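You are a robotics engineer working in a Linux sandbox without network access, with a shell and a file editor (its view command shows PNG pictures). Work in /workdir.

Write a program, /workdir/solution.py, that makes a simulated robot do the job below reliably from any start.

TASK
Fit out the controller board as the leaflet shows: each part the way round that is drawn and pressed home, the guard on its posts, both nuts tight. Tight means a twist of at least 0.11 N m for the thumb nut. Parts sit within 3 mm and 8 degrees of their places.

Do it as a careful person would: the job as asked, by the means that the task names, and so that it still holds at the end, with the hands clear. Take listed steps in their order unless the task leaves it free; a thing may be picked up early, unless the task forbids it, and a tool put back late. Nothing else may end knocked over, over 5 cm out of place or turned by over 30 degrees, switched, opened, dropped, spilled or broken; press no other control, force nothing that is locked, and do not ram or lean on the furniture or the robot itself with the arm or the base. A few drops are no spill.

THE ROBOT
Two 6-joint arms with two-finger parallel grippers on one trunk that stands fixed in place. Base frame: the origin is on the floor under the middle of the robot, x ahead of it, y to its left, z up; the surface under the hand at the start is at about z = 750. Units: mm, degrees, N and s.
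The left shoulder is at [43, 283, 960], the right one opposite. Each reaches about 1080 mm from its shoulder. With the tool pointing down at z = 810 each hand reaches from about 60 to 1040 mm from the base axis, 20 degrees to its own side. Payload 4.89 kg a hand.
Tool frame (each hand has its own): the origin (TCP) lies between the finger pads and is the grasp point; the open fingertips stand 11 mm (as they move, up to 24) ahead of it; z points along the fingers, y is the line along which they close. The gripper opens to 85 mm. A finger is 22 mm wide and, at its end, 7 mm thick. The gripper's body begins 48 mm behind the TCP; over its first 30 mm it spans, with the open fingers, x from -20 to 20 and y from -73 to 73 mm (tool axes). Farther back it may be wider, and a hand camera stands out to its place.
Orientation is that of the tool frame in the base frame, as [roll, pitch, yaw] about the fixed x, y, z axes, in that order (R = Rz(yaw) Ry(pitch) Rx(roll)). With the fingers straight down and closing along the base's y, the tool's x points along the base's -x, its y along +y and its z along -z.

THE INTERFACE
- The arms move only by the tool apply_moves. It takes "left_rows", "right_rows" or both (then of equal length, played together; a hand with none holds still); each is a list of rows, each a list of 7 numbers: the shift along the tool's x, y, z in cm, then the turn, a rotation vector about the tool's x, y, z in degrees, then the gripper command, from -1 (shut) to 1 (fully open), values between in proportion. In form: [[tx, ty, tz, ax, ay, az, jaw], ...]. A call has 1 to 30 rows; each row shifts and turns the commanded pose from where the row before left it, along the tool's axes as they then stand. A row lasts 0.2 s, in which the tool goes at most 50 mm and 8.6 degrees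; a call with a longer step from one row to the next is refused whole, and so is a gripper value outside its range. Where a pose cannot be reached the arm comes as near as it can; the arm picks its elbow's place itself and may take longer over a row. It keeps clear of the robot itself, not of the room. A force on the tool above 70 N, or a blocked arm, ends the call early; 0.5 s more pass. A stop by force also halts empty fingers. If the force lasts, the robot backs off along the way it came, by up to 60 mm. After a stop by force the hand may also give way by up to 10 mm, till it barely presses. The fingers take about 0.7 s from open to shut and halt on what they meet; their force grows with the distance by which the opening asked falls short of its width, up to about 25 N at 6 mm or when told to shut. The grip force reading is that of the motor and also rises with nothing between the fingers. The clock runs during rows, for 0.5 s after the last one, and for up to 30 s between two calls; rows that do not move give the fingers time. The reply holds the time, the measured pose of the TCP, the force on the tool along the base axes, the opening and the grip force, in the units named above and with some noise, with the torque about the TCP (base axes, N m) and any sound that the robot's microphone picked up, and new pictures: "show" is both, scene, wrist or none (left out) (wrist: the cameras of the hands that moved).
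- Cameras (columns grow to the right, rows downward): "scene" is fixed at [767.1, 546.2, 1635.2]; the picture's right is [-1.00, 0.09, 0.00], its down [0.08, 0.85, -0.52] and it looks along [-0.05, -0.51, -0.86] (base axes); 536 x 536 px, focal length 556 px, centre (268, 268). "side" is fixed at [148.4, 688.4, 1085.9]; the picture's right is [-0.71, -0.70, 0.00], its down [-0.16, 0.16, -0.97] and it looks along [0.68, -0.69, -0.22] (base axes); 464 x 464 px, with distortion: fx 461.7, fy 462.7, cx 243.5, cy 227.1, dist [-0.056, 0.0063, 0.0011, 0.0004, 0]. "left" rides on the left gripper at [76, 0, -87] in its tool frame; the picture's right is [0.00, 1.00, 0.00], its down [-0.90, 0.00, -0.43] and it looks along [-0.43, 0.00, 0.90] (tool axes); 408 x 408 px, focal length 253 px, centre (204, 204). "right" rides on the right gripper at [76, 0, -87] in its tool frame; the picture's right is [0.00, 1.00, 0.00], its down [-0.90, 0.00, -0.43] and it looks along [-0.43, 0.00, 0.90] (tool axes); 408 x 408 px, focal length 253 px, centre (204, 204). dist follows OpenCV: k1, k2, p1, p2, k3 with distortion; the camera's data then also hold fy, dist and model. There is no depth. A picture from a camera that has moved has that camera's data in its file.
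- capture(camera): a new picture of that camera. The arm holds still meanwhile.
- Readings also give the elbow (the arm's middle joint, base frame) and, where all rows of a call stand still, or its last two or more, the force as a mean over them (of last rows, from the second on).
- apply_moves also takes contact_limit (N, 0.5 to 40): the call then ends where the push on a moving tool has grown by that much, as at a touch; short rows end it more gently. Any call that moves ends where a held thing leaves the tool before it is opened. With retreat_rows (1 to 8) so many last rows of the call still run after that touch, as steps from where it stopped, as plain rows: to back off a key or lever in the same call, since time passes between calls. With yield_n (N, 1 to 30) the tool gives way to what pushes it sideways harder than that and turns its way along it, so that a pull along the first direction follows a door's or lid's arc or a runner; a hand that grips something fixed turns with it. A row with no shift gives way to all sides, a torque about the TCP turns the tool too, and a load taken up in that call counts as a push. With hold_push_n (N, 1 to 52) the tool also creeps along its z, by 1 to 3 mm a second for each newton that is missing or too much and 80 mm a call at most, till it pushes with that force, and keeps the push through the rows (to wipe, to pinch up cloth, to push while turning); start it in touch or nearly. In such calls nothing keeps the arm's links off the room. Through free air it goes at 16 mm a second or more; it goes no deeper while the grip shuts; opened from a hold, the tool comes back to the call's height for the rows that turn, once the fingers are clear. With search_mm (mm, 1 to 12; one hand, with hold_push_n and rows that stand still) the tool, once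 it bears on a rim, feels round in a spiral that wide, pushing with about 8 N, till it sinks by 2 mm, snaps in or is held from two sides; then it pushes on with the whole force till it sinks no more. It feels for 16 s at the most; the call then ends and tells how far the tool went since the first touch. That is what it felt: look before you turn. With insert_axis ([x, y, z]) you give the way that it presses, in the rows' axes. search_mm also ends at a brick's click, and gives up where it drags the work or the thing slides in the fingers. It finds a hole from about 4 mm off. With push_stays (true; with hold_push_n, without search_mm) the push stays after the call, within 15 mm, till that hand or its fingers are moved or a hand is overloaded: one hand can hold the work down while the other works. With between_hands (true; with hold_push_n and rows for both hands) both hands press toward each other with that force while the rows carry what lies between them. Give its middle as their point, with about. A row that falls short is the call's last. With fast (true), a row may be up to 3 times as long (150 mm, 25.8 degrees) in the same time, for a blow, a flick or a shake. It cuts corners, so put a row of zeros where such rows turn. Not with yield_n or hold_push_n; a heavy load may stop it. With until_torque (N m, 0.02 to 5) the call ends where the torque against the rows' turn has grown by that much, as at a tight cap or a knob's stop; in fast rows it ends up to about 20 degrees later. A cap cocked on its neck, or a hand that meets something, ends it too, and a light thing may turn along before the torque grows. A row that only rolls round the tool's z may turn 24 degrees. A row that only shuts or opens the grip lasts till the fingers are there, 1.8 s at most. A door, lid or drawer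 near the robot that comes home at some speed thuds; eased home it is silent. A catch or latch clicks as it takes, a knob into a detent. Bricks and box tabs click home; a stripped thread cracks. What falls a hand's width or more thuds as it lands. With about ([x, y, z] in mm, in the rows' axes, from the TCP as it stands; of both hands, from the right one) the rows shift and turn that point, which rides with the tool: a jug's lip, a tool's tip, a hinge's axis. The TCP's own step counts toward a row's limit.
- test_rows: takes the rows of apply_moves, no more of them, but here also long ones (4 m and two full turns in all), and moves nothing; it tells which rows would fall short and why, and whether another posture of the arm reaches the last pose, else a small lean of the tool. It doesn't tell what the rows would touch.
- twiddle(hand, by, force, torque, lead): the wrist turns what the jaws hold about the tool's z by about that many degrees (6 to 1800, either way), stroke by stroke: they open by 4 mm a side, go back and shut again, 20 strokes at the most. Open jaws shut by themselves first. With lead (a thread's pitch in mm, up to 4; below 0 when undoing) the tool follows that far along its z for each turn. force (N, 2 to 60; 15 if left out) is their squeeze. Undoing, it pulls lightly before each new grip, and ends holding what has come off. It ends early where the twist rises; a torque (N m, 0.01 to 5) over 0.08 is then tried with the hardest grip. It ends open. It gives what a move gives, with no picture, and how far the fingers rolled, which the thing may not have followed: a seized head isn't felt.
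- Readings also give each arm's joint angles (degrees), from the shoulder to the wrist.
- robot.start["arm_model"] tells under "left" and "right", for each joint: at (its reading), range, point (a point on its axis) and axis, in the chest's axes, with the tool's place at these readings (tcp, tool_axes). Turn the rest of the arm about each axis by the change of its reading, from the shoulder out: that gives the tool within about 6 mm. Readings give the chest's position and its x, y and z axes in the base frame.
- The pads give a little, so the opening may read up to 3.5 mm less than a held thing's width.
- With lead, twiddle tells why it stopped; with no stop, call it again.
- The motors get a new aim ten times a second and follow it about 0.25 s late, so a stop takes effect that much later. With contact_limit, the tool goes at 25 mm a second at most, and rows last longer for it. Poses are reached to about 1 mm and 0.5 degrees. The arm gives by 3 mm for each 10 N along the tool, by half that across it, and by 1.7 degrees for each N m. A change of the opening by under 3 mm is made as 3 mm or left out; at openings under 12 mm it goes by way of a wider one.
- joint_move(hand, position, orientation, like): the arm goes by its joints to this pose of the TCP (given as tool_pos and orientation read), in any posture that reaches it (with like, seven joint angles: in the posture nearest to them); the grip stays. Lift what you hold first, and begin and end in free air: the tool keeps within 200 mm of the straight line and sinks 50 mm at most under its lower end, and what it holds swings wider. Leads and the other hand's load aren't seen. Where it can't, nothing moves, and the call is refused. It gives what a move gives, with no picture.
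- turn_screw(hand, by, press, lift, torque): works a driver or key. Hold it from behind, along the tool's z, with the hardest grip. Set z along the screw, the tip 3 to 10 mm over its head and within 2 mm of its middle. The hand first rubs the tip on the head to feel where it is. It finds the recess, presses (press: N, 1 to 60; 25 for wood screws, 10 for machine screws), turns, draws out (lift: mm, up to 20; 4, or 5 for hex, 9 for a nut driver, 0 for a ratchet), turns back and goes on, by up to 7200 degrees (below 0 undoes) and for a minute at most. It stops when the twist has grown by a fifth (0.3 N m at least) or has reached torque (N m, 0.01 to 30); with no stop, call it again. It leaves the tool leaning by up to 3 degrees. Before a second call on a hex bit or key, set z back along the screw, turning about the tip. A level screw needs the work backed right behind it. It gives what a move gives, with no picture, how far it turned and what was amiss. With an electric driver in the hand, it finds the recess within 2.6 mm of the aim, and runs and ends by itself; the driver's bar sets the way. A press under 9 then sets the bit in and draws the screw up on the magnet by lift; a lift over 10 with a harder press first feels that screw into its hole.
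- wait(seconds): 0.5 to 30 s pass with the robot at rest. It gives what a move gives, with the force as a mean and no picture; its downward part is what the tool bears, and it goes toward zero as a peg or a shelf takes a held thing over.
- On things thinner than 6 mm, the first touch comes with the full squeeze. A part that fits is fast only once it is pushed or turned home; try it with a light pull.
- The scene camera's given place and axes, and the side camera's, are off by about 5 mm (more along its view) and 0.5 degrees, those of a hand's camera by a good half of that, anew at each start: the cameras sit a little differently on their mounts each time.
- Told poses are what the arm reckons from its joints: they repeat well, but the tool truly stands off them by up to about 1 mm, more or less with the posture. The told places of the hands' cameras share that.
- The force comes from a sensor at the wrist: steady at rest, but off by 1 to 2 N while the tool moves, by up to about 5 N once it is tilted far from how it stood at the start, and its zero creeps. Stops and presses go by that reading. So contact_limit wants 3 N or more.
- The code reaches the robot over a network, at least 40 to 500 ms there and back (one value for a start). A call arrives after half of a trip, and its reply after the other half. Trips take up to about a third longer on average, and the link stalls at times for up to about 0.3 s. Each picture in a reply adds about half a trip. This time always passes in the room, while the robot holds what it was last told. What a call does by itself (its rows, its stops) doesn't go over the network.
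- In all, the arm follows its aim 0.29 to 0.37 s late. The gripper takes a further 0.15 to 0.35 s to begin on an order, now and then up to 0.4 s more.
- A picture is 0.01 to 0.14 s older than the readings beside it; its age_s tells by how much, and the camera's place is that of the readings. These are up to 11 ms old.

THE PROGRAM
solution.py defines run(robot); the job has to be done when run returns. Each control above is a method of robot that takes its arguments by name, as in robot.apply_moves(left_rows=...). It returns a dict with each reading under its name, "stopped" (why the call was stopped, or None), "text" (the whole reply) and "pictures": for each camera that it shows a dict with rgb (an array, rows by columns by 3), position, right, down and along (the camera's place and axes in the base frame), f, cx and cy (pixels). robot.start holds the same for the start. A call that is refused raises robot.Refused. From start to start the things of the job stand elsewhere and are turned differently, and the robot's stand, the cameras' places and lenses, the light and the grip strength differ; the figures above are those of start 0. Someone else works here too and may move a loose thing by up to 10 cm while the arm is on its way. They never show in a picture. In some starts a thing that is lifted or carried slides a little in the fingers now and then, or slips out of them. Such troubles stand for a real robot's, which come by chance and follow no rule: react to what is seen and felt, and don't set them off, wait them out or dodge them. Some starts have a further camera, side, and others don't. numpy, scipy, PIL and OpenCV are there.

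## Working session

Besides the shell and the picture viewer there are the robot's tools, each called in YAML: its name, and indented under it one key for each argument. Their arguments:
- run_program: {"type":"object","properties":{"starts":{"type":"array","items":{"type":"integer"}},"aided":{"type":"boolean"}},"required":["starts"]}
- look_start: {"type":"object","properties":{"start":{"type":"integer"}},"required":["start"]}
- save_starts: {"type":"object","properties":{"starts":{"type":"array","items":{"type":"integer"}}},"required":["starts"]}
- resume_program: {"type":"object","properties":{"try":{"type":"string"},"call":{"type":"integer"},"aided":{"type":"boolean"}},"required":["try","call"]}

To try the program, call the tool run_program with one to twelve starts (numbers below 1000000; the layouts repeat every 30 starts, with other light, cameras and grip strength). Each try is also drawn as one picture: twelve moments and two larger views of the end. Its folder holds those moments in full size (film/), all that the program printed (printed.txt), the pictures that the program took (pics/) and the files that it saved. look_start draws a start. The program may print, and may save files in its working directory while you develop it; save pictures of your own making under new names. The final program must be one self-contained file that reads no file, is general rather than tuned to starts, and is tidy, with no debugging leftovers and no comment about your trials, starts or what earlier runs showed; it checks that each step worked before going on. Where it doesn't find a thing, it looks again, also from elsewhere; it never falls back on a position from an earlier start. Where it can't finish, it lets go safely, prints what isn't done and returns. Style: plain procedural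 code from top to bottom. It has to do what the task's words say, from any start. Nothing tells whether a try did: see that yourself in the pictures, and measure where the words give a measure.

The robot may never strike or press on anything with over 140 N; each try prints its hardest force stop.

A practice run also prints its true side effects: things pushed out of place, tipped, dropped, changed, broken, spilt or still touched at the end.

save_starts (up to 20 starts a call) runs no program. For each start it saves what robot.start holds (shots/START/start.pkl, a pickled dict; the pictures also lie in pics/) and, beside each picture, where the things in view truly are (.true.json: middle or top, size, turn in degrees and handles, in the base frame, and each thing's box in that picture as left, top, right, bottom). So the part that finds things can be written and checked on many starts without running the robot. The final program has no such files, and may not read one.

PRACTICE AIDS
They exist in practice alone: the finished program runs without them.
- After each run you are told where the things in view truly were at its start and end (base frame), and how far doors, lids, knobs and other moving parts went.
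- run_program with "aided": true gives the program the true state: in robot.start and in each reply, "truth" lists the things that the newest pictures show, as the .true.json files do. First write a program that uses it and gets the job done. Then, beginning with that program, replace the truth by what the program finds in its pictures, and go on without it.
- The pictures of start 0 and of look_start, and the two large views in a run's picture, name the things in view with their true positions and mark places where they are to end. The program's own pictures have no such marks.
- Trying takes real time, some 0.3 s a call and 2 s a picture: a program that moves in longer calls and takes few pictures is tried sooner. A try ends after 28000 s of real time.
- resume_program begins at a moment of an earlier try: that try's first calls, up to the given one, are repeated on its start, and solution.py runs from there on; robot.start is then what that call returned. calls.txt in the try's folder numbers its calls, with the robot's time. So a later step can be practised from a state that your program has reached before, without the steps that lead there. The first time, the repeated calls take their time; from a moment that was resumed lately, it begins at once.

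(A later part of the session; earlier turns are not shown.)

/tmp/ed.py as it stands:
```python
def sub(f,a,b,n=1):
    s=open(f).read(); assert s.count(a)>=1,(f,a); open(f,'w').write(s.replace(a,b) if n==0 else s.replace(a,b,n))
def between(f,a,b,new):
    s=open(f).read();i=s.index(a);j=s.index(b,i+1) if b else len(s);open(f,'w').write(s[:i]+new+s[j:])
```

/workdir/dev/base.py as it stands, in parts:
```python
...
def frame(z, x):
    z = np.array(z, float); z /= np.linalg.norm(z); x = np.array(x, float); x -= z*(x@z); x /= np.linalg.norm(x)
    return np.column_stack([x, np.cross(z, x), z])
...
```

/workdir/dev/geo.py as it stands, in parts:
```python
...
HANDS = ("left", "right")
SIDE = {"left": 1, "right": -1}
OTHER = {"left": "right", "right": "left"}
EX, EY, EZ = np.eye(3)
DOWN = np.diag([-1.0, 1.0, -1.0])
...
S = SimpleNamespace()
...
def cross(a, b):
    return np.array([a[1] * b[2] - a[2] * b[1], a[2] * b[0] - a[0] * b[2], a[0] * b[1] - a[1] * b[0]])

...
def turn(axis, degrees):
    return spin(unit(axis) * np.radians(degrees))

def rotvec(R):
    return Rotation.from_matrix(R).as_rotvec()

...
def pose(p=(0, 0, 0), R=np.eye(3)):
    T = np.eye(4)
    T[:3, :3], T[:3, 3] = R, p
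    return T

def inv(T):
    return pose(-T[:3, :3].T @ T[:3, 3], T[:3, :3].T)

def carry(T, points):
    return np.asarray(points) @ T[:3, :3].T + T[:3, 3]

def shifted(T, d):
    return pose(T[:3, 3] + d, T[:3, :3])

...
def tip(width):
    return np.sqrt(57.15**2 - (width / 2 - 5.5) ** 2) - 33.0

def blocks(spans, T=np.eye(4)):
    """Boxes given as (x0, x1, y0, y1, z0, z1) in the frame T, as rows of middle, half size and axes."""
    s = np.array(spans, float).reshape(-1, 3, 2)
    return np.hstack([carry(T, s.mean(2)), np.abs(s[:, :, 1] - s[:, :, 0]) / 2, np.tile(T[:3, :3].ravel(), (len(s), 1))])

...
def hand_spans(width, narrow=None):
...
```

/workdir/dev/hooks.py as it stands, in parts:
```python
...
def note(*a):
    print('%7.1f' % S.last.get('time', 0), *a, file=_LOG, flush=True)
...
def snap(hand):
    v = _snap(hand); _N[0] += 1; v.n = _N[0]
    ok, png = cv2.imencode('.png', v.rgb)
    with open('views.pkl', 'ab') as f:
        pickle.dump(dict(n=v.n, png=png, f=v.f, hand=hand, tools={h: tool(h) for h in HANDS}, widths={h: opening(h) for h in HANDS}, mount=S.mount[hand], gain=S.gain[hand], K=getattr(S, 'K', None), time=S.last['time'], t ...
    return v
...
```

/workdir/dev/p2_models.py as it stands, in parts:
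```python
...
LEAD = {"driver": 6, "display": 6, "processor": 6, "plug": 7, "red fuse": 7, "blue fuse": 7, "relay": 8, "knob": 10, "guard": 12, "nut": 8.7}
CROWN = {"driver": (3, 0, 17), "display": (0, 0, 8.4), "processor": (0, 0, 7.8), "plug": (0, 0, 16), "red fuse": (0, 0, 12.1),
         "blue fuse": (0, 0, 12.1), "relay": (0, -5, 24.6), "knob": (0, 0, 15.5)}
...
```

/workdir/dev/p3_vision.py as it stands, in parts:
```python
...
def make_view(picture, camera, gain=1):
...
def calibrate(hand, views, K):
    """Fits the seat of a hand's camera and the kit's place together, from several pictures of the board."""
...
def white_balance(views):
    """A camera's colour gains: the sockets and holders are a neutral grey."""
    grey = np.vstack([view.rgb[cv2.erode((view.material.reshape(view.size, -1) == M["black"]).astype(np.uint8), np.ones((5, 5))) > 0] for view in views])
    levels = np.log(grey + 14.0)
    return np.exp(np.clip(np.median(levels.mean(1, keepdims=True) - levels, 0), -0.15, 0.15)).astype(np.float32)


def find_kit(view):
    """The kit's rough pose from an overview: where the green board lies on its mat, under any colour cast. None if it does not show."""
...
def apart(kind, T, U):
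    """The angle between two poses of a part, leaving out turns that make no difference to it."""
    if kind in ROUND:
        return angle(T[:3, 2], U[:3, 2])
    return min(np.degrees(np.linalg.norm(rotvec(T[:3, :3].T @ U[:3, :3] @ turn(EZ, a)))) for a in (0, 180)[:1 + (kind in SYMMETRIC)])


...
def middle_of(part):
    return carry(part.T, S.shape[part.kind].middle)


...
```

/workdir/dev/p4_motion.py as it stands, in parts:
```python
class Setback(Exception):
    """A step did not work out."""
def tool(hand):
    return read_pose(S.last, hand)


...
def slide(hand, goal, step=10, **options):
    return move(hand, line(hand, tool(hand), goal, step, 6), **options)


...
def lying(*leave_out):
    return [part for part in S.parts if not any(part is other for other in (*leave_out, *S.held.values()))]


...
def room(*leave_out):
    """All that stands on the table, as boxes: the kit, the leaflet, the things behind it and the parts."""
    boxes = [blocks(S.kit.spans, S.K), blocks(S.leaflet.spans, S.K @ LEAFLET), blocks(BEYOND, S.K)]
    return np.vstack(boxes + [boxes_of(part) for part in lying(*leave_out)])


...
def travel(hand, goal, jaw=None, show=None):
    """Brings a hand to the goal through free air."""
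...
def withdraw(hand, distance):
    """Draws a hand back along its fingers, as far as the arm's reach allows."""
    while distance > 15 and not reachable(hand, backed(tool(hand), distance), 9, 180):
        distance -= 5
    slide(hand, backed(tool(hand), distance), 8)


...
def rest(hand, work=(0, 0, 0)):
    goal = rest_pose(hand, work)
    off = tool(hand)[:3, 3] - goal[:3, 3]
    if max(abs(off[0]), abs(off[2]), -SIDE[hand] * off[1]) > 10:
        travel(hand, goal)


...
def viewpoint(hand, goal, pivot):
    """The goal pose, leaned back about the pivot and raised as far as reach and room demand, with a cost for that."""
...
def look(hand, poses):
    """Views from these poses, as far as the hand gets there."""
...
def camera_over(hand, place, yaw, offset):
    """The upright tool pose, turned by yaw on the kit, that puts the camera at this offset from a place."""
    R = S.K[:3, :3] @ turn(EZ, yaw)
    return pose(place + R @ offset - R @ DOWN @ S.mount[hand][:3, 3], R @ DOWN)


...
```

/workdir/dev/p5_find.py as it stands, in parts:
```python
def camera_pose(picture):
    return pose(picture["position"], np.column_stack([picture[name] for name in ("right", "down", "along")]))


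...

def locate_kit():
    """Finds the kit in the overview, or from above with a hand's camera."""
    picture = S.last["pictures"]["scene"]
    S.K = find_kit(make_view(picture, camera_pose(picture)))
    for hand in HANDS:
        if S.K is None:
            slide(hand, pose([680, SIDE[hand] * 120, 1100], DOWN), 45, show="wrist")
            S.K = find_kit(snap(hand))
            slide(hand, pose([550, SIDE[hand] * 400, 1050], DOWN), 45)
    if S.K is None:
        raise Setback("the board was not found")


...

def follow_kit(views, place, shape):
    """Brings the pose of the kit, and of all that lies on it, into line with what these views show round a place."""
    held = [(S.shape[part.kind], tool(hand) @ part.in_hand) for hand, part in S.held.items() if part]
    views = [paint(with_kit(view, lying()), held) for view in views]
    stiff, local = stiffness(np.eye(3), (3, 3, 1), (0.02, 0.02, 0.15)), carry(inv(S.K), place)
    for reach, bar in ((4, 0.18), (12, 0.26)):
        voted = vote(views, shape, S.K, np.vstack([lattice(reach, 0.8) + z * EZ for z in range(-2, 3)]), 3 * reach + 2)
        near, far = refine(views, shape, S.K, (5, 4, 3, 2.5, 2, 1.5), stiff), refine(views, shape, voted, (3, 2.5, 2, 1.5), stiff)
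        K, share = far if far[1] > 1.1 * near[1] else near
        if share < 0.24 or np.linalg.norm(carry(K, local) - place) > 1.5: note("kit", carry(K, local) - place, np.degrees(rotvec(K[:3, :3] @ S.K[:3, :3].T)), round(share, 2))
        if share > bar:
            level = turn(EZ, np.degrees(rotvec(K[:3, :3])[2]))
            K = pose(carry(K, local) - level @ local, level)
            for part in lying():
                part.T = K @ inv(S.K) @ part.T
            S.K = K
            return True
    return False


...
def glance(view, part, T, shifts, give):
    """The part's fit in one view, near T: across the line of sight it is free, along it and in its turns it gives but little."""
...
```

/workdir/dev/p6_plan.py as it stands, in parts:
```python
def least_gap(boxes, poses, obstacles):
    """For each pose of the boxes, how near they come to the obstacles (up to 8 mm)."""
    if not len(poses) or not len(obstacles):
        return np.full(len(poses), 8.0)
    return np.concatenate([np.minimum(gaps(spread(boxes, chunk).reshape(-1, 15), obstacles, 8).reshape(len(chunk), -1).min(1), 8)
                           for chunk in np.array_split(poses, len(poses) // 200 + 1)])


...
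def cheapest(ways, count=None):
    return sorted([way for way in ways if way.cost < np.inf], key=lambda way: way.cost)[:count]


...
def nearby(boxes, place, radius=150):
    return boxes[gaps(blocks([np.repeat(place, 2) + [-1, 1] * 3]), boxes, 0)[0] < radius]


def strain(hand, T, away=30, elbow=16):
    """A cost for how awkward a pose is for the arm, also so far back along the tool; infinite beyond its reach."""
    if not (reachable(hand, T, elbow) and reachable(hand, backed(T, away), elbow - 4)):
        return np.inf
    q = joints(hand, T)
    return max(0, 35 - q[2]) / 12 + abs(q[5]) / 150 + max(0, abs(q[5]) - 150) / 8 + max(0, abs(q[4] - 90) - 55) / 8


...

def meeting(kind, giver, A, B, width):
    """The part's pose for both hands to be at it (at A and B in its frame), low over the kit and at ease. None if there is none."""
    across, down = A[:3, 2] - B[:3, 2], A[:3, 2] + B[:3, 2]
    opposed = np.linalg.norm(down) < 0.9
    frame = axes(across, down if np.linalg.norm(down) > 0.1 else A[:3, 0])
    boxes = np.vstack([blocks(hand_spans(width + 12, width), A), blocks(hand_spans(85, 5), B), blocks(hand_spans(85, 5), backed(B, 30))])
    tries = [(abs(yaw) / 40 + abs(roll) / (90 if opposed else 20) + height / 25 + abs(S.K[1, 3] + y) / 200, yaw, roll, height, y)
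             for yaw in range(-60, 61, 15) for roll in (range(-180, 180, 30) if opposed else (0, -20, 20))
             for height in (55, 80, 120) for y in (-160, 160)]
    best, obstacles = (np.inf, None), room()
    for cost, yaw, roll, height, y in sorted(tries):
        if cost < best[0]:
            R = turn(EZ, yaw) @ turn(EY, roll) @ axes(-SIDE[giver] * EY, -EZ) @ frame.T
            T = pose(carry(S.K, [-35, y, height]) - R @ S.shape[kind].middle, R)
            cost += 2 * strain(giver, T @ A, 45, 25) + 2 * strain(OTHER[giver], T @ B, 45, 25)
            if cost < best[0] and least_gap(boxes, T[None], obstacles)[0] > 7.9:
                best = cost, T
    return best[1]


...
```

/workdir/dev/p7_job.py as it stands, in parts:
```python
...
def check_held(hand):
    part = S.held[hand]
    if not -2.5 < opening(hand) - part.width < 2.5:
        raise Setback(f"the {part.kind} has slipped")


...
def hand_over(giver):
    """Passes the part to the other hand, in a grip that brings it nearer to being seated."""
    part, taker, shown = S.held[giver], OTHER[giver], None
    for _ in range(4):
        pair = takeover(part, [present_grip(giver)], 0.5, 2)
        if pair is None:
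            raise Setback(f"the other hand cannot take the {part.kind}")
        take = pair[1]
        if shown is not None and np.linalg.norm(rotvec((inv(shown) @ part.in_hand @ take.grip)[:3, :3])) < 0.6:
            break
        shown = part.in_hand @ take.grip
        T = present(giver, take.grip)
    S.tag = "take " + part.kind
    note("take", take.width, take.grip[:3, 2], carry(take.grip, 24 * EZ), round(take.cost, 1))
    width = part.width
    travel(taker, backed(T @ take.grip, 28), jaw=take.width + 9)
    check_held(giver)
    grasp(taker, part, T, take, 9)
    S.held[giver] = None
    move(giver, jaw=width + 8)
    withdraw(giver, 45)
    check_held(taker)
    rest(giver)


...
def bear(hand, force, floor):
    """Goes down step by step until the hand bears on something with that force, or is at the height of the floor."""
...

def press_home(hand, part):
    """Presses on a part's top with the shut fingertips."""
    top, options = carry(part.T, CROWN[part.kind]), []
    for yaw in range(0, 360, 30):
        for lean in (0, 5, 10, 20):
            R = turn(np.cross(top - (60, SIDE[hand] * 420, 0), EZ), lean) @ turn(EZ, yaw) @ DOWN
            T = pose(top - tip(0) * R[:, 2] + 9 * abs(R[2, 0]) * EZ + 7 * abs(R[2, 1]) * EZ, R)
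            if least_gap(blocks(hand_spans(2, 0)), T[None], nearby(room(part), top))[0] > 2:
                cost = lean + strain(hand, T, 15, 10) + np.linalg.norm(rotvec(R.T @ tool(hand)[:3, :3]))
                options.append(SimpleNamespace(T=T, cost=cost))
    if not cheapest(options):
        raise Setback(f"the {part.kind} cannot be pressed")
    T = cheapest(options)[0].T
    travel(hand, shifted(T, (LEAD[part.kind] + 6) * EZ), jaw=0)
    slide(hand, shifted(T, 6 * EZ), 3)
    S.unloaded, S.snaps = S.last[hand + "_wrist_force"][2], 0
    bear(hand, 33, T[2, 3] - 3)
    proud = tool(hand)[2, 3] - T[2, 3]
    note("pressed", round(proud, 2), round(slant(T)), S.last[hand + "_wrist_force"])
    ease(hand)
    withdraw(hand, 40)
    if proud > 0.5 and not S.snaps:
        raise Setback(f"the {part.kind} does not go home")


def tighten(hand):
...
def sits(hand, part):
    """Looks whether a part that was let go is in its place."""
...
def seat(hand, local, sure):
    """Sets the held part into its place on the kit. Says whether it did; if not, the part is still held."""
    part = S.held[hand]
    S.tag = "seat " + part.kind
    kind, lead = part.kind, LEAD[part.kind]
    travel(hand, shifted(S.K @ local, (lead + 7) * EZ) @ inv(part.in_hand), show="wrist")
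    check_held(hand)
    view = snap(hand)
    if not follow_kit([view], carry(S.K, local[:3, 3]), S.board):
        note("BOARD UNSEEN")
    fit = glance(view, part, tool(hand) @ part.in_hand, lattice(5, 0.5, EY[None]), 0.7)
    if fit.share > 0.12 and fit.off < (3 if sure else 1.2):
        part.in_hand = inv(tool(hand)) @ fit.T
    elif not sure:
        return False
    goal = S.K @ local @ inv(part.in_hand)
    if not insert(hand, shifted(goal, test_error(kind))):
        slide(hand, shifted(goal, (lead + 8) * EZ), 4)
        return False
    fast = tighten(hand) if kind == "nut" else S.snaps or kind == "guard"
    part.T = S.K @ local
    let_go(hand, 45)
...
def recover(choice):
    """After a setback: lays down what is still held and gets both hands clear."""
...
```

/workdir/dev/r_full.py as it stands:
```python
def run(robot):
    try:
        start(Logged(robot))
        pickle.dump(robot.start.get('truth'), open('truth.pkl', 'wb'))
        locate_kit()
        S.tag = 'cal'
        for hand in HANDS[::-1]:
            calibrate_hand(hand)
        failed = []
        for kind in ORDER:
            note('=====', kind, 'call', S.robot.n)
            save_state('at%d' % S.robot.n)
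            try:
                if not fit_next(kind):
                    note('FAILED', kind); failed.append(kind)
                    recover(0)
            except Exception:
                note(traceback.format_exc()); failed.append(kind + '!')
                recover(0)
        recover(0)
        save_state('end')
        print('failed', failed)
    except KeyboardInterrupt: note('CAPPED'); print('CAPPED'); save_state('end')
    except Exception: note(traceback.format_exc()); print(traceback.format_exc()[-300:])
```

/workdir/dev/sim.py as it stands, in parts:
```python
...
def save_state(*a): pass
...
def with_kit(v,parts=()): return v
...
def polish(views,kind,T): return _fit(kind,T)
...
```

View /workdir/start0/pics/000_side.png

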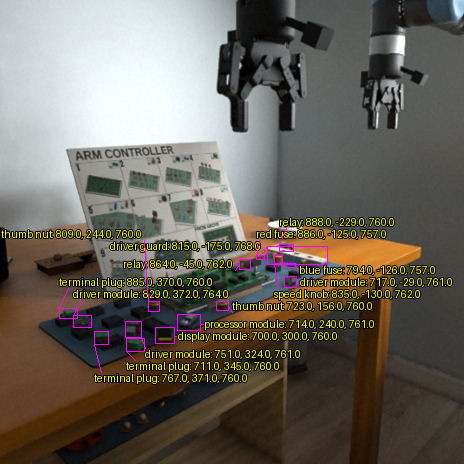

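```bash
cd /workdir; ls runs; ls runs/001* | head; ls runs/001*/* | head -40; ls pics | head -30
```

```text
003_start1
004_start0
005_start0
006_start13
006_start19
006_start5
006_start9
007_start11
007_start19
007_start24
007_start28
007_start3
007_start5
008_start0
008_start1
008_start10
008_start22
008_start26
008_start4
008_start6
008_start7
009_start0
010_start0
010_start5
011_start0
012_start0
012_start2
013_start10
013_start11
013_start12
013_start13
013_start14
013_start15
013_start16
013_start3
013_start5
013_start7
013_start8
013_start9
014_start47
014_start48
014_start49
014_start50
014_start51
014_start52
014_start53
014_start54
014_start55
014_start56
014_start57
014_start58
015_start30
015_start31
015_start32
015_start33
015_start34
015_start35
015_start36
015_start37
015_start38
015_start42
015_start44
015_start59
016_start61
016_start64
016_start66
016_start77
016_start78
016_start79
016_start80
016_start81
016_start82
016_start83
016_start84
016_start85
a.png
b.png
c.png
m_a.png
m_b.png
m_c.pngls: cannot access 'runs/001*': No such file or directory
ls: cannot access 'runs/001*/*': No such file or directory
```

```bash
cd /workdir; export OMP_NUM_THREADS=1; python -c "
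import cv2,glob,numpy as np
fs=sorted(glob.glob('runs/004_start0/pics/0*_left.png'))[1:]+sorted(glob.glob('runs/005_start0/pics/0*_left.png'))[1:]
ims=[cv2.putText(cv2.resize(cv2.imread(f),(204,204)),f[7:8]+f[-13:-9],(2,14),0,0.5,(0,255,255)) for f in fs]
while len(ims)%7: ims.append(0*ims[0])
cv2.imwrite('pics/a.png',np.vstack([np.hstack(ims[i:i+7]) for i in range(0,len(ims),7)]))
"
```

```text
(no output)
```

View /workdir/pics/a.png

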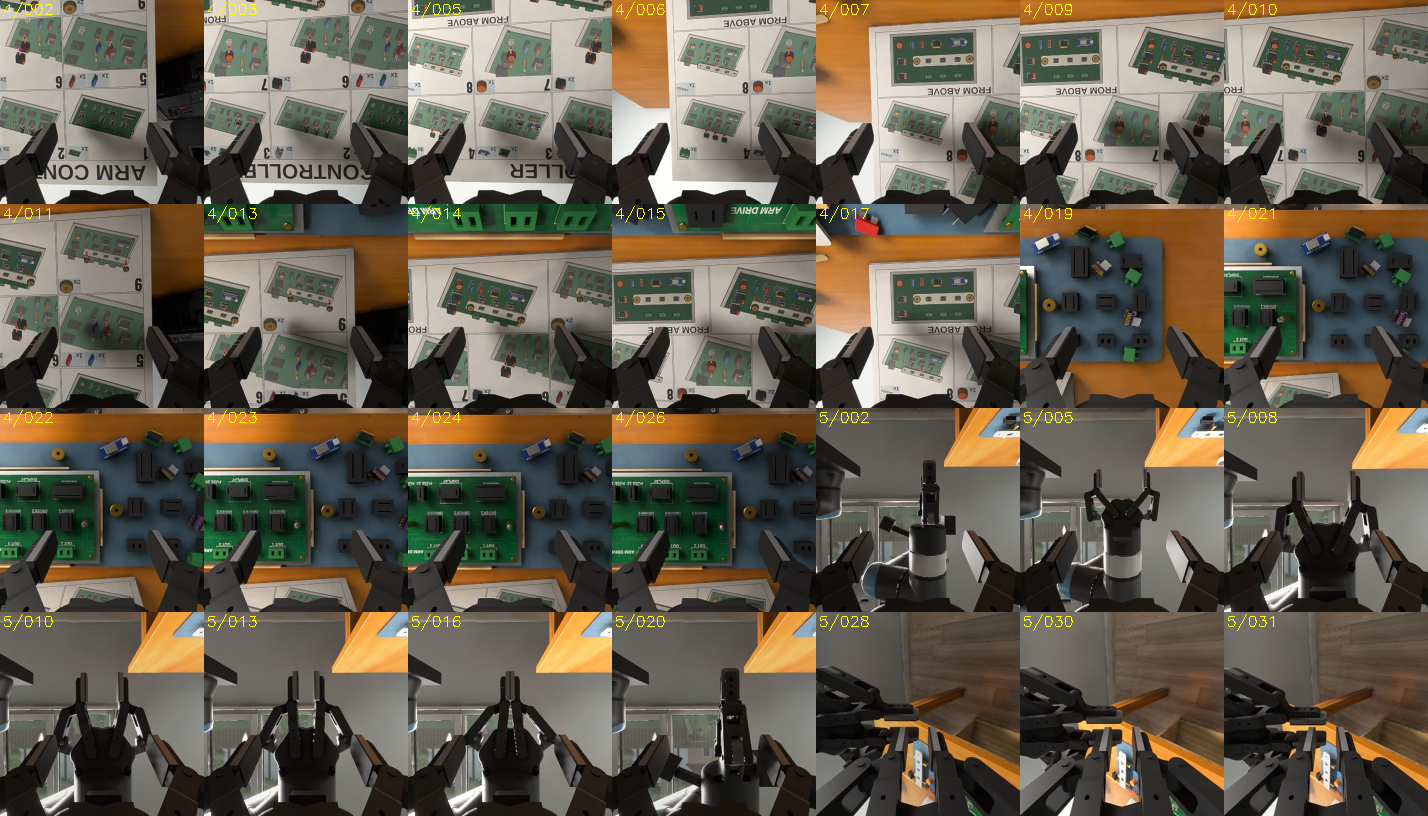

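```bash
cd /workdir; export OMP_NUM_THREADS=1; python -c "
import cv2,glob,numpy as np
def crop(n,x0,y0,x1,y1,s):
    im=cv2.imread('runs/004_start0/pics/%s_left.png'%n)[y0:y1,x0:x1]
    return cv2.resize(cv2.rotate(im,cv2.ROTATE_180),None,fx=s,fy=s,interpolation=cv2.INTER_CUBIC)
a=crop('007',130,50,370,190,5);b=crop('011',170,180,380,330,5)
W=max(a.shape[1],b.shape[1])
cv2.imwrite('pics/a.png',np.vstack([np.pad(i,((0,0),(0,W-i.shape[1]),(0,0))) for i in (a,b)]))
"
```

```text
(no output)
```

View /workdir/pics/a.png

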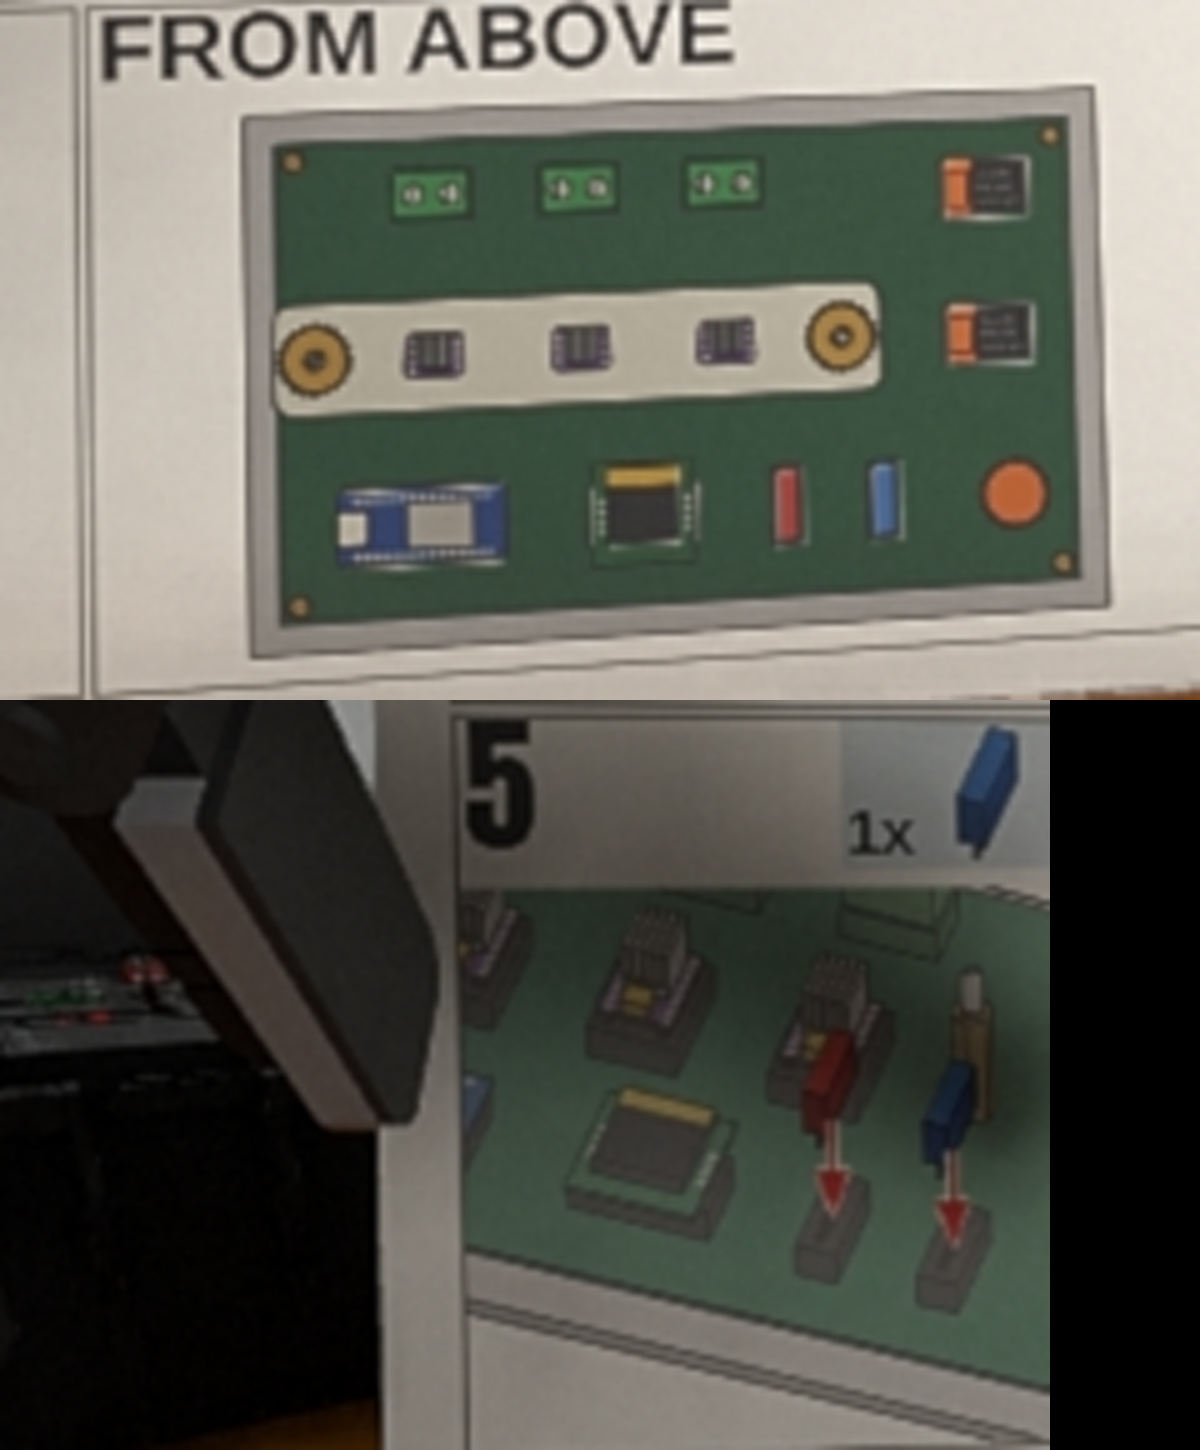

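```bash
cd /workdir/dev; export OMP_NUM_THREADS=1; cat > /tmp/e1.py <<'EOF'
exec(open('/tmp/ed.py').read())
between('p7_job.py','def press_home','    S.unloaded, S.snaps = S.last[hand + "_wrist_force"][2], 0\n    bear(hand, 33','''def press_home(hand, part):
    """Presses on a part's top with the shut fingertips, of this hand unless it cannot reach there. Gives the hand that did."""
    ways = presses(part, hand) or presses(part, OTHER[hand])
    if not ways:
        raise Setback(f"the {part.kind} cannot be pressed")
    hand, on_part = ways[0].hand, ways[0].grip
    rest(OTHER[hand])
    travel(hand, shifted(part.T @ on_part, (LEAD[part.kind] + 6) * EZ), jaw=0, show="wrist")
    follow_kit([snap(hand)], middle_of(part), S.board)
    T = part.T @ on_part
    slide(hand, shifted(T, 6 * EZ), 3)
''')
sub('p7_job.py','''        raise Setback(f"the {part.kind} does not go home")
''','''        raise Setback(f"the {part.kind} does not go home")
    return hand
''')
sub('p7_job.py','''        press_home(hand, part)
        fast = sits(hand, part)
''','''        fast = sits(press_home(hand, part), part)
''')
sub('p6_plan.py','def meeting(','''def presses(part, hand):
    """Ways for a hand to set its shut fingertips on a part's top: the tool's pose in the part's frame. The best first."""
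    top, ways = carry(part.T, CROWN[part.kind]), []
    obstacles, across = nearby(room(part), top), cross(top - (60, SIDE[hand] * 420, 0), EZ)
    for yaw in range(0, 360, 30):
        for lean in (0, 5, 10, 20, 28):
            R = turn(across, lean) @ turn(EZ, yaw) @ DOWN
            T = pose(top - tip(0) * R[:, 2] + 9 * abs(R[2, 0]) * EZ + 7 * abs(R[2, 1]) * EZ, R)
            if least_gap(blocks(hand_spans(2, 0)), T[None], obstacles)[0] > 2:
                cost = lean + strain(hand, T, 15, 10) + np.linalg.norm(rotvec(R.T @ tool(hand)[:3, :3]))
                ways.append(SimpleNamespace(hand=hand, grip=inv(part.T) @ T, cost=cost))
    return cheapest(ways)


def meeting(''')
sub('p7_job.py','''        if shown is not None and np.linalg.norm(rotvec((inv(shown) @ part.in_hand @ take.grip)[:3, :3])) < 0.6:
            break
''','''        swing = np.inf if shown is None else np.linalg.norm(rotvec((inv(shown) @ part.in_hand @ take.grip)[:3, :3]))
        if swing < 0.6 and strain(taker, T @ take.grip) < np.inf:
            break
''')
sub('p7_job.py','part, taker, shown = S.held[giver], OTHER[giver], None','part, taker, shown, T = S.held[giver], OTHER[giver], None, None')
between('p7_job.py','    travel(hand, shifted(S.K @ local, (lead + 7)','    fit = glance(view, part, tool(hand)','''    for rise in (7, 40):
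        travel(hand, shifted(S.K @ local, (lead + 7) * EZ) @ inv(part.in_hand) @ pose([0, 0, 7 - rise]), show="wrist")
        check_held(hand)
        view = snap(hand)
        if follow_kit([view], carry(S.K, local[:3, 3]), S.board):
            break
        note("BOARD UNSEEN")
''')
EOF
python /tmp/e1.py; grep -n "BOARD UNSEEN" ../runs/016*/log.txt ../runs/015*/log.txt | wc -l; grep -B3 -A6 "cannot be pressed" ../runs/016_start85/log.txt | cut -c1-220
```

```text
10
  313.1 homed (0, 0) [0.06 0.02 7.75] [0.   0.11 0.13] 14.0
  318.5    bear 5.8:2 4.8:7 4.3:5 3.6:13
  321.2 IN driver [0.36 0.32 3.65]
  325.6 SETBACK driver the driver cannot be pressed
  336.1 kit [0.25 1.04 0.51] [-0.   -0.    0.12] 0.38
  336.1 inspect driver left [876.32 178.53 786.45] moved [-0.16 -0.08  4.59] 2.8 tilt 2.8 score 0.69 0.26 ('driver module', [876.0, 178.0, 786.0], -90.0, 1)
  336.1 plan driver left 10.2 10 [ 0.  0. -1.] [1.   0.   5.15] 10.3
  341.4 glance driver [0.17 0.05 0.09] 0.0 score 0.78 0.28
  351.0 shut 9.9 10.2 24.8 [-0.3, 0.2, 5.8]
  354.7 glance driver [-0.94 -0.08 -0.64] 0.0 score 0.39 0.19
```

```bash
cd /workdir/dev; export OMP_NUM_THREADS=1; cat > /tmp/e2.py <<'EOF'
exec(open('/tmp/ed.py').read())
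between('p7_job.py','    for rise in (7, 40):','    fit = glance(view, part, tool(hand)','''    travel(hand, shifted(S.K @ local, (lead + 7) * EZ) @ inv(part.in_hand), show="wrist")
    check_held(hand)
    view = snap(hand)
    if not follow_kit([view], carry(S.K, local[:3, 3]), S.board):
        note("BOARD UNSEEN")
        withdraw(hand, 30)
        view = snap(hand)
        follow_kit([view], carry(S.K, local[:3, 3]), S.board)
''')
between('p5_find.py','def locate_kit','def follow_kit','''def overlook():
    """The kit's rough pose as a hand's camera finds it from high above. None if neither does."""
    for hand in HANDS:
        slide(hand, pose([*tool(hand)[:2, 3] * 0.9, 1050], DOWN), 45)
    for hand in HANDS:
        slide(OTHER[hand], pose([550, -SIDE[hand] * 400, 1050], DOWN), 45)
        slide(hand, pose([680, SIDE[hand] * 120, 1100], DOWN), 45, show="wrist")
        K = find_kit(snap(hand))
        if K is not None:
            return K
    return None


def calibrate_hand(hand, height):
    """Looks at the board from all round, to learn how this hand's camera sits and just where the kit is. Says whether it saw the board."""
    rest(OTHER[hand])
    poses = []
    for yaw, x, y, tilt in ((140, 0, 40, 0), (75, 0, 20, 0), (20, 0, 0, 25), (0, -30, 0, 0), (-75, 0, -20, 0), (-140, 0, -40, 0)):
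        place = carry(S.K, [x, y, 0])
        poses.append(viewpoint(hand, pose(place + height * EZ, S.K[:3, :3] @ turn(EZ, yaw) @ turn(EY, -tilt) @ DOWN), place)[1])
    views = look(hand, poses)
    K, shares = calibrate(hand, views, S.K)
    note("calibrated", hand, K[:3, 3], (inv(S.told_mount) @ S.mount[hand])[:3, 3], shares)
    if len(views) < 3 or np.median(shares) < 0.2:
        S.mount[hand] = S.told_mount
        return False
    S.K = K
    S.gain[hand] = white_balance([with_kit(view) for view in views])
    return True


def get_bearings():
    """Finds the kit in the overview, or else with the hands' cameras, and calibrates both of them on its board."""
    picture = S.last["pictures"]["scene"]
    S.K, uncalibrated = find_kit(make_view(picture, camera_pose(picture))), list(HANDS)
    for height in (95, 120, 145, 105):
        if S.K is None or height > 95:
            K = overlook()
            S.K = S.K if K is None else K
        while S.K is not None and uncalibrated and calibrate_hand(uncalibrated[-1], height):
            uncalibrated.pop()
        if not uncalibrated:
            return
    raise Setback("the board was not found")


''')
open('p7_job.py','a').write('''

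def review():
    """Looks over the board once more. Gives the fitted parts that do not show in their places."""
    S.tag = "review"
    hand, views = "left" if S.K[1, 3] > 0 else "right", []
    rest(OTHER[hand])
    S.jaw[hand] = 85
    for x, y, yaw, back in ((0, 50, -90, -30), (0, -50, -90, -30), (-10, 0, 0, -110)):
        place = carry(S.K, [x, y, 0])
        views += look(hand, [viewpoint(hand, camera_over(hand, place, yaw * SIDE[hand], [back, 0, 190]), place)[1]])
    rest(hand)
    follow_kit(views, S.K[:3, 3], S.board)
    fits = [polish([with_kit(view, lying(part)) for view in views], part.kind, part.T) for part in S.parts if part.fitted]
    for fit, part in zip(fits, [part for part in S.parts if part.fitted]): note("review", part.kind, middle_of(fit) - middle_of(part), round(apart(part.kind, fit.T, part.T), 1), round(fit.score, 2), round(fit.share, 2), round(fit.colour, 2))
    return []
''')
sub('r_full.py','''        locate_kit()
        S.tag = 'cal'
        for hand in HANDS[::-1]:
            calibrate_hand(hand)
''','''        S.tag = 'cal'
        get_bearings()
''')
sub('r_full.py','''        recover(0)
        save_state('end')
''','''        recover(0)
        save_state('end')
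        review()
''')
EOF
python /tmp/e2.py; cd ..; bash dev/build.sh hooks r_full; python dev/undef.py; cat dev/sim.py dev/lib.py
```

```text
unused ['os', 'sounds', 'run']
"""Kinematic stand-in: perfect vision and contacts, to test plans and routes."""
exec(open('dev/lib.py').read())
import traceback, copy
VERB=int(os.environ.get('V','0'))
LOG=[]
def note(*a):
    LOG.append(' '.join(map(str,a)))
    if VERB>1 or VERB and a[0] in('SETBACK','STAGING','NUDGE','=====','plan','take','put down','DETOUR'): print('%6.0f'%S.last['time'],*a,flush=True)
def remember(*a): pass
def save_state(*a): pass
def truth_near(p): return ''
def test_error(kind): return np.zeros(3)
class Fake:
    class Refused(Exception): pass
    def __init__(s):
        s.T={h:pose([S.K[0,3]-190,SIDE[h]*400+S.K[1,3]/2,950],DOWN) for h in HANDS};s.w=dict.fromkeys(HANDS,85.);s.t=0;s.stop=dict.fromkeys(HANDS,0.)
    def reply(s):
        r=dict(time=s.t,stopped=None,text='',pictures={})
        for h in HANDS:
            r.update({h+'_tool_pos':s.T[h][:3,3].copy(),h+'_orientation':Rotation.from_matrix(s.T[h][:3,:3]).as_euler('xyz',degrees=True),h+'_width':s.w[h],h+'_wrist_force':np.zeros(3),h+'_gripper_force':30})
        return r
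    def apply_moves(s,**k):
        for h in HANDS:
            for row in k.get(h+'_rows',[]):
                assert np.linalg.norm(row[:3])<=5.001 and -1<=row[6]<=1,row
                assert np.linalg.norm(row[3:6])<=8.61 or (np.linalg.norm(row[3:5])<1e-3 and abs(row[5])<=24),row
                s.T[h]=s.T[h]@pose(np.array(row[:3])*10,spin(np.radians(row[3:6])));s.t+=.2
                s.w[h]=max((row[6]+1)*42.5,s.stop[h])
                if s.w[h]>s.stop[h]+2: s.stop[h]=0
                if not reachable(h,s.T[h],0,180): note('SETBACK','UNREACHABLE ROW',h,s.T[h][:3,3],joints(h,s.T[h]),getattr(S,'tag',''))
        s.t+=.9
        return s.reply()
    def joint_move(s,hand,position,orientation,like=None):
        s.T[hand]=pose(position,Rotation.from_euler('xyz',orientation,degrees=True).as_matrix());s.t+=4;note('SETBACK','JOINTMOVE');return s.reply()
    def twiddle(s,**k):
        s.t+=170;return {**s.reply(),'stopped':'torque'}
def snap(hand): return SimpleNamespace(tool=tool(hand),camera=tool(hand)@S.mount[hand])
def with_kit(v,parts=()): return v
def follow_kit(*a): return True
def _fit(kind,T): return SimpleNamespace(kind=kind,T=T,score=1.,share=.4,off=0.)
def polish(views,kind,T): return _fit(kind,T)
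def search(views,kind,place,reach=9,guesses=()): return _fit(kind,guesses[0])
def glance(view,part,T,*a): return _fit(part.kind,T)
def detect(views,wanted): return [p for p in ALL if not p.fitted]
_grasp=grasp
def grasp(hand,part,T,way,extra):
    S.robot.stop[hand]=0;slide(hand,backed(T@way.grip,22),5);S.robot.w[hand]=way.width+extra
    _m=globals()['move']
    def m(h,path=(),jaw=None,**k):
        if jaw is not None and jaw<way.width: S.robot.stop[h]=way.width
        return _m(h,path,jaw,**k)
    globals()['move']=m
    try: _grasp(hand,part,T,way,extra)
    finally: globals()['move']=_m
def bear(hand,force,floor):
    slide(hand,shifted(tool(hand),(floor+3-tool(hand)[2,3])*EZ),3);S.snaps=int(np.random.rand()<.5 or force>25)
def play(run,state='state',K=None,kinds=ORDER):
    global ALL
    load_state(run,state);LOG.clear();np.random.seed(0)
    if K is not None:
        K=pose([*K,754])
        for p in S.parts: p.T=K@inv(S.K)@p.T
        S.K=K
    ALL=list(S.parts);S.lost=False;S.snaps=0;S.held=dict.fromkeys(HANDS);S.jaw=dict.fromkeys(HANDS,85.)
    S.robot=Fake();S.last=S.robot.reply();failed=[];t0=time.process_time()
    todo=list(ORDER)
    for p in S.parts:
        if p.fitted: todo.remove(p.kind)
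    for kind in todo:
        if kind not in kinds or not any(p.kind==kind and not p.fitted for p in ALL): continue
        note('=====',kind)
        try:
            if not fit_next(kind):
                failed.append(kind);recover(0)
        except Exception as e:
            failed.append(kind+'!'+str(e)[:50]);VERB and traceback.print_exc();S.held=dict.fromkeys(HANDS);S.robot.__init__();S.last=S.robot.reply()
    tr={}
    for l in LOG:
        if l.startswith(('SETBACK','STAGING','NUDGE')):
            k=' '.join(l.split()[:3]) if not l.startswith('SETBACK') else l[8:70];tr[k]=tr.get(k,0)+1
    print(run,S.K[:2,3].round(),'parts',len(ALL),'t %.0f cpu %.0f'%(S.last['time'],time.process_time()-t0),'FAILED' if failed else 'ok',failed or '',tr or '',flush=True)
if __name__=='__main__':
    kinds=os.environ.get('KINDS','').split(',') if os.environ.get('KINDS') else ORDER
    for a in sys.argv[1:]:
        a=a.replace('runs/','').split(':')
        play(a[0],a[1] if len(a)>1 and a[1] else 'state',eval(a[2]) if len(a)>2 else None,kinds)
import os,sys,json,glob
for _f in ('geo','swatch','p2_models','p3_vision','p4_motion','p5_find','p6_plan','p7_job'):
    if os.path.exists(f'dev/{_f}.py'): exec(compile(open(f'dev/{_f}.py').read(),f'dev/{_f}.py','exec'))
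sys.path.insert(0,'dev')
from mont import *
np.set_printoptions(precision=2,suppress=True,linewidth=200)
prepare()
NAME={'driver module':'driver','display module':'display','processor module':'processor','terminal plug':'plug','speed knob':'knob','thumb nut':'nut','driver guard':'guard','relay':'relay','red fuse':'red fuse','blue fuse':'blue fuse'}
def note(*a): pass
def records(run):
    out=[]
    with open(f'runs/{run}/views.pkl','rb') as f:
        while True:
            try: out.append(pickle.load(f))
            except EOFError: return out
def view_of(r,mount=None,gain=None):
    v=make_view(dict(rgb=cv2.imdecode(r['png'],-1),f=r['f']),r['tools'][r['hand']]@(r['mount'] if mount is None else mount),r.get('gain',1) if gain is None else gain);v.tool=r['tools'][r['hand']];v.n=r['n']
    return paint(v,[(fingers(r['widths'][h]),r['tools'][h]) for h in HANDS])
def load_state(run,name='state'): vars(S).update(pickle.load(open(f'runs/{run}/{name}.pkl','rb')))
def crop(v,c,half=24,out=240,gam=.75,fits=()):
    d=depth_of(v,np.array(c,float));uv=project(v,np.array(c,float));r=half*v.f/d
    A=np.array([[2*r/out,0,uv[0]-r],[0,2*r/out,uv[1]-r]])
    im=cv2.warpAffine(v.rgb,A,(out,out),flags=cv2.INTER_CUBIC|cv2.WARP_INVERSE_MAP)
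    im=(255*(im/255.)**gam).astype('u1')
    for shape,T in fits:
        e=outline(v,shape,T)
        for u,w in (project(v,carry(T,e.points))-A[:,2])/A[0,0]: cv2.circle(im,(int(round(u)),int(round(w))),1,(255,0,255),-1)
    return im
```

```bash
cd /workdir; export OMP_NUM_THREADS=1; sed -i 's/^def follow_kit(\*a): return True/def follow_kit(*a): return True\ndef wrong_way_round(*a): return False/' dev/sim.py; (timeout 500 python dev/sim.py 016_start85 016_start78 &  timeout 500 python dev/sim.py 016_start61 016_start80; wait)
```

```text
016_start61 [819.  49.] parts 16 t 1275 cpu 100 ok  
016_start85 [870. 151.] parts 16 t 1405 cpu 139 ok  {'STAGING plug left': 2, 'STAGING red fuse': 1, 'STAGING blue fuse': 1}
016_start80 [720.  -0.] parts 16 t 1326 cpu 97 ok  {'STAGING nut right': 1}
016_start78 [820.  50.] parts 16 t 1301 cpu 82 ok  
```

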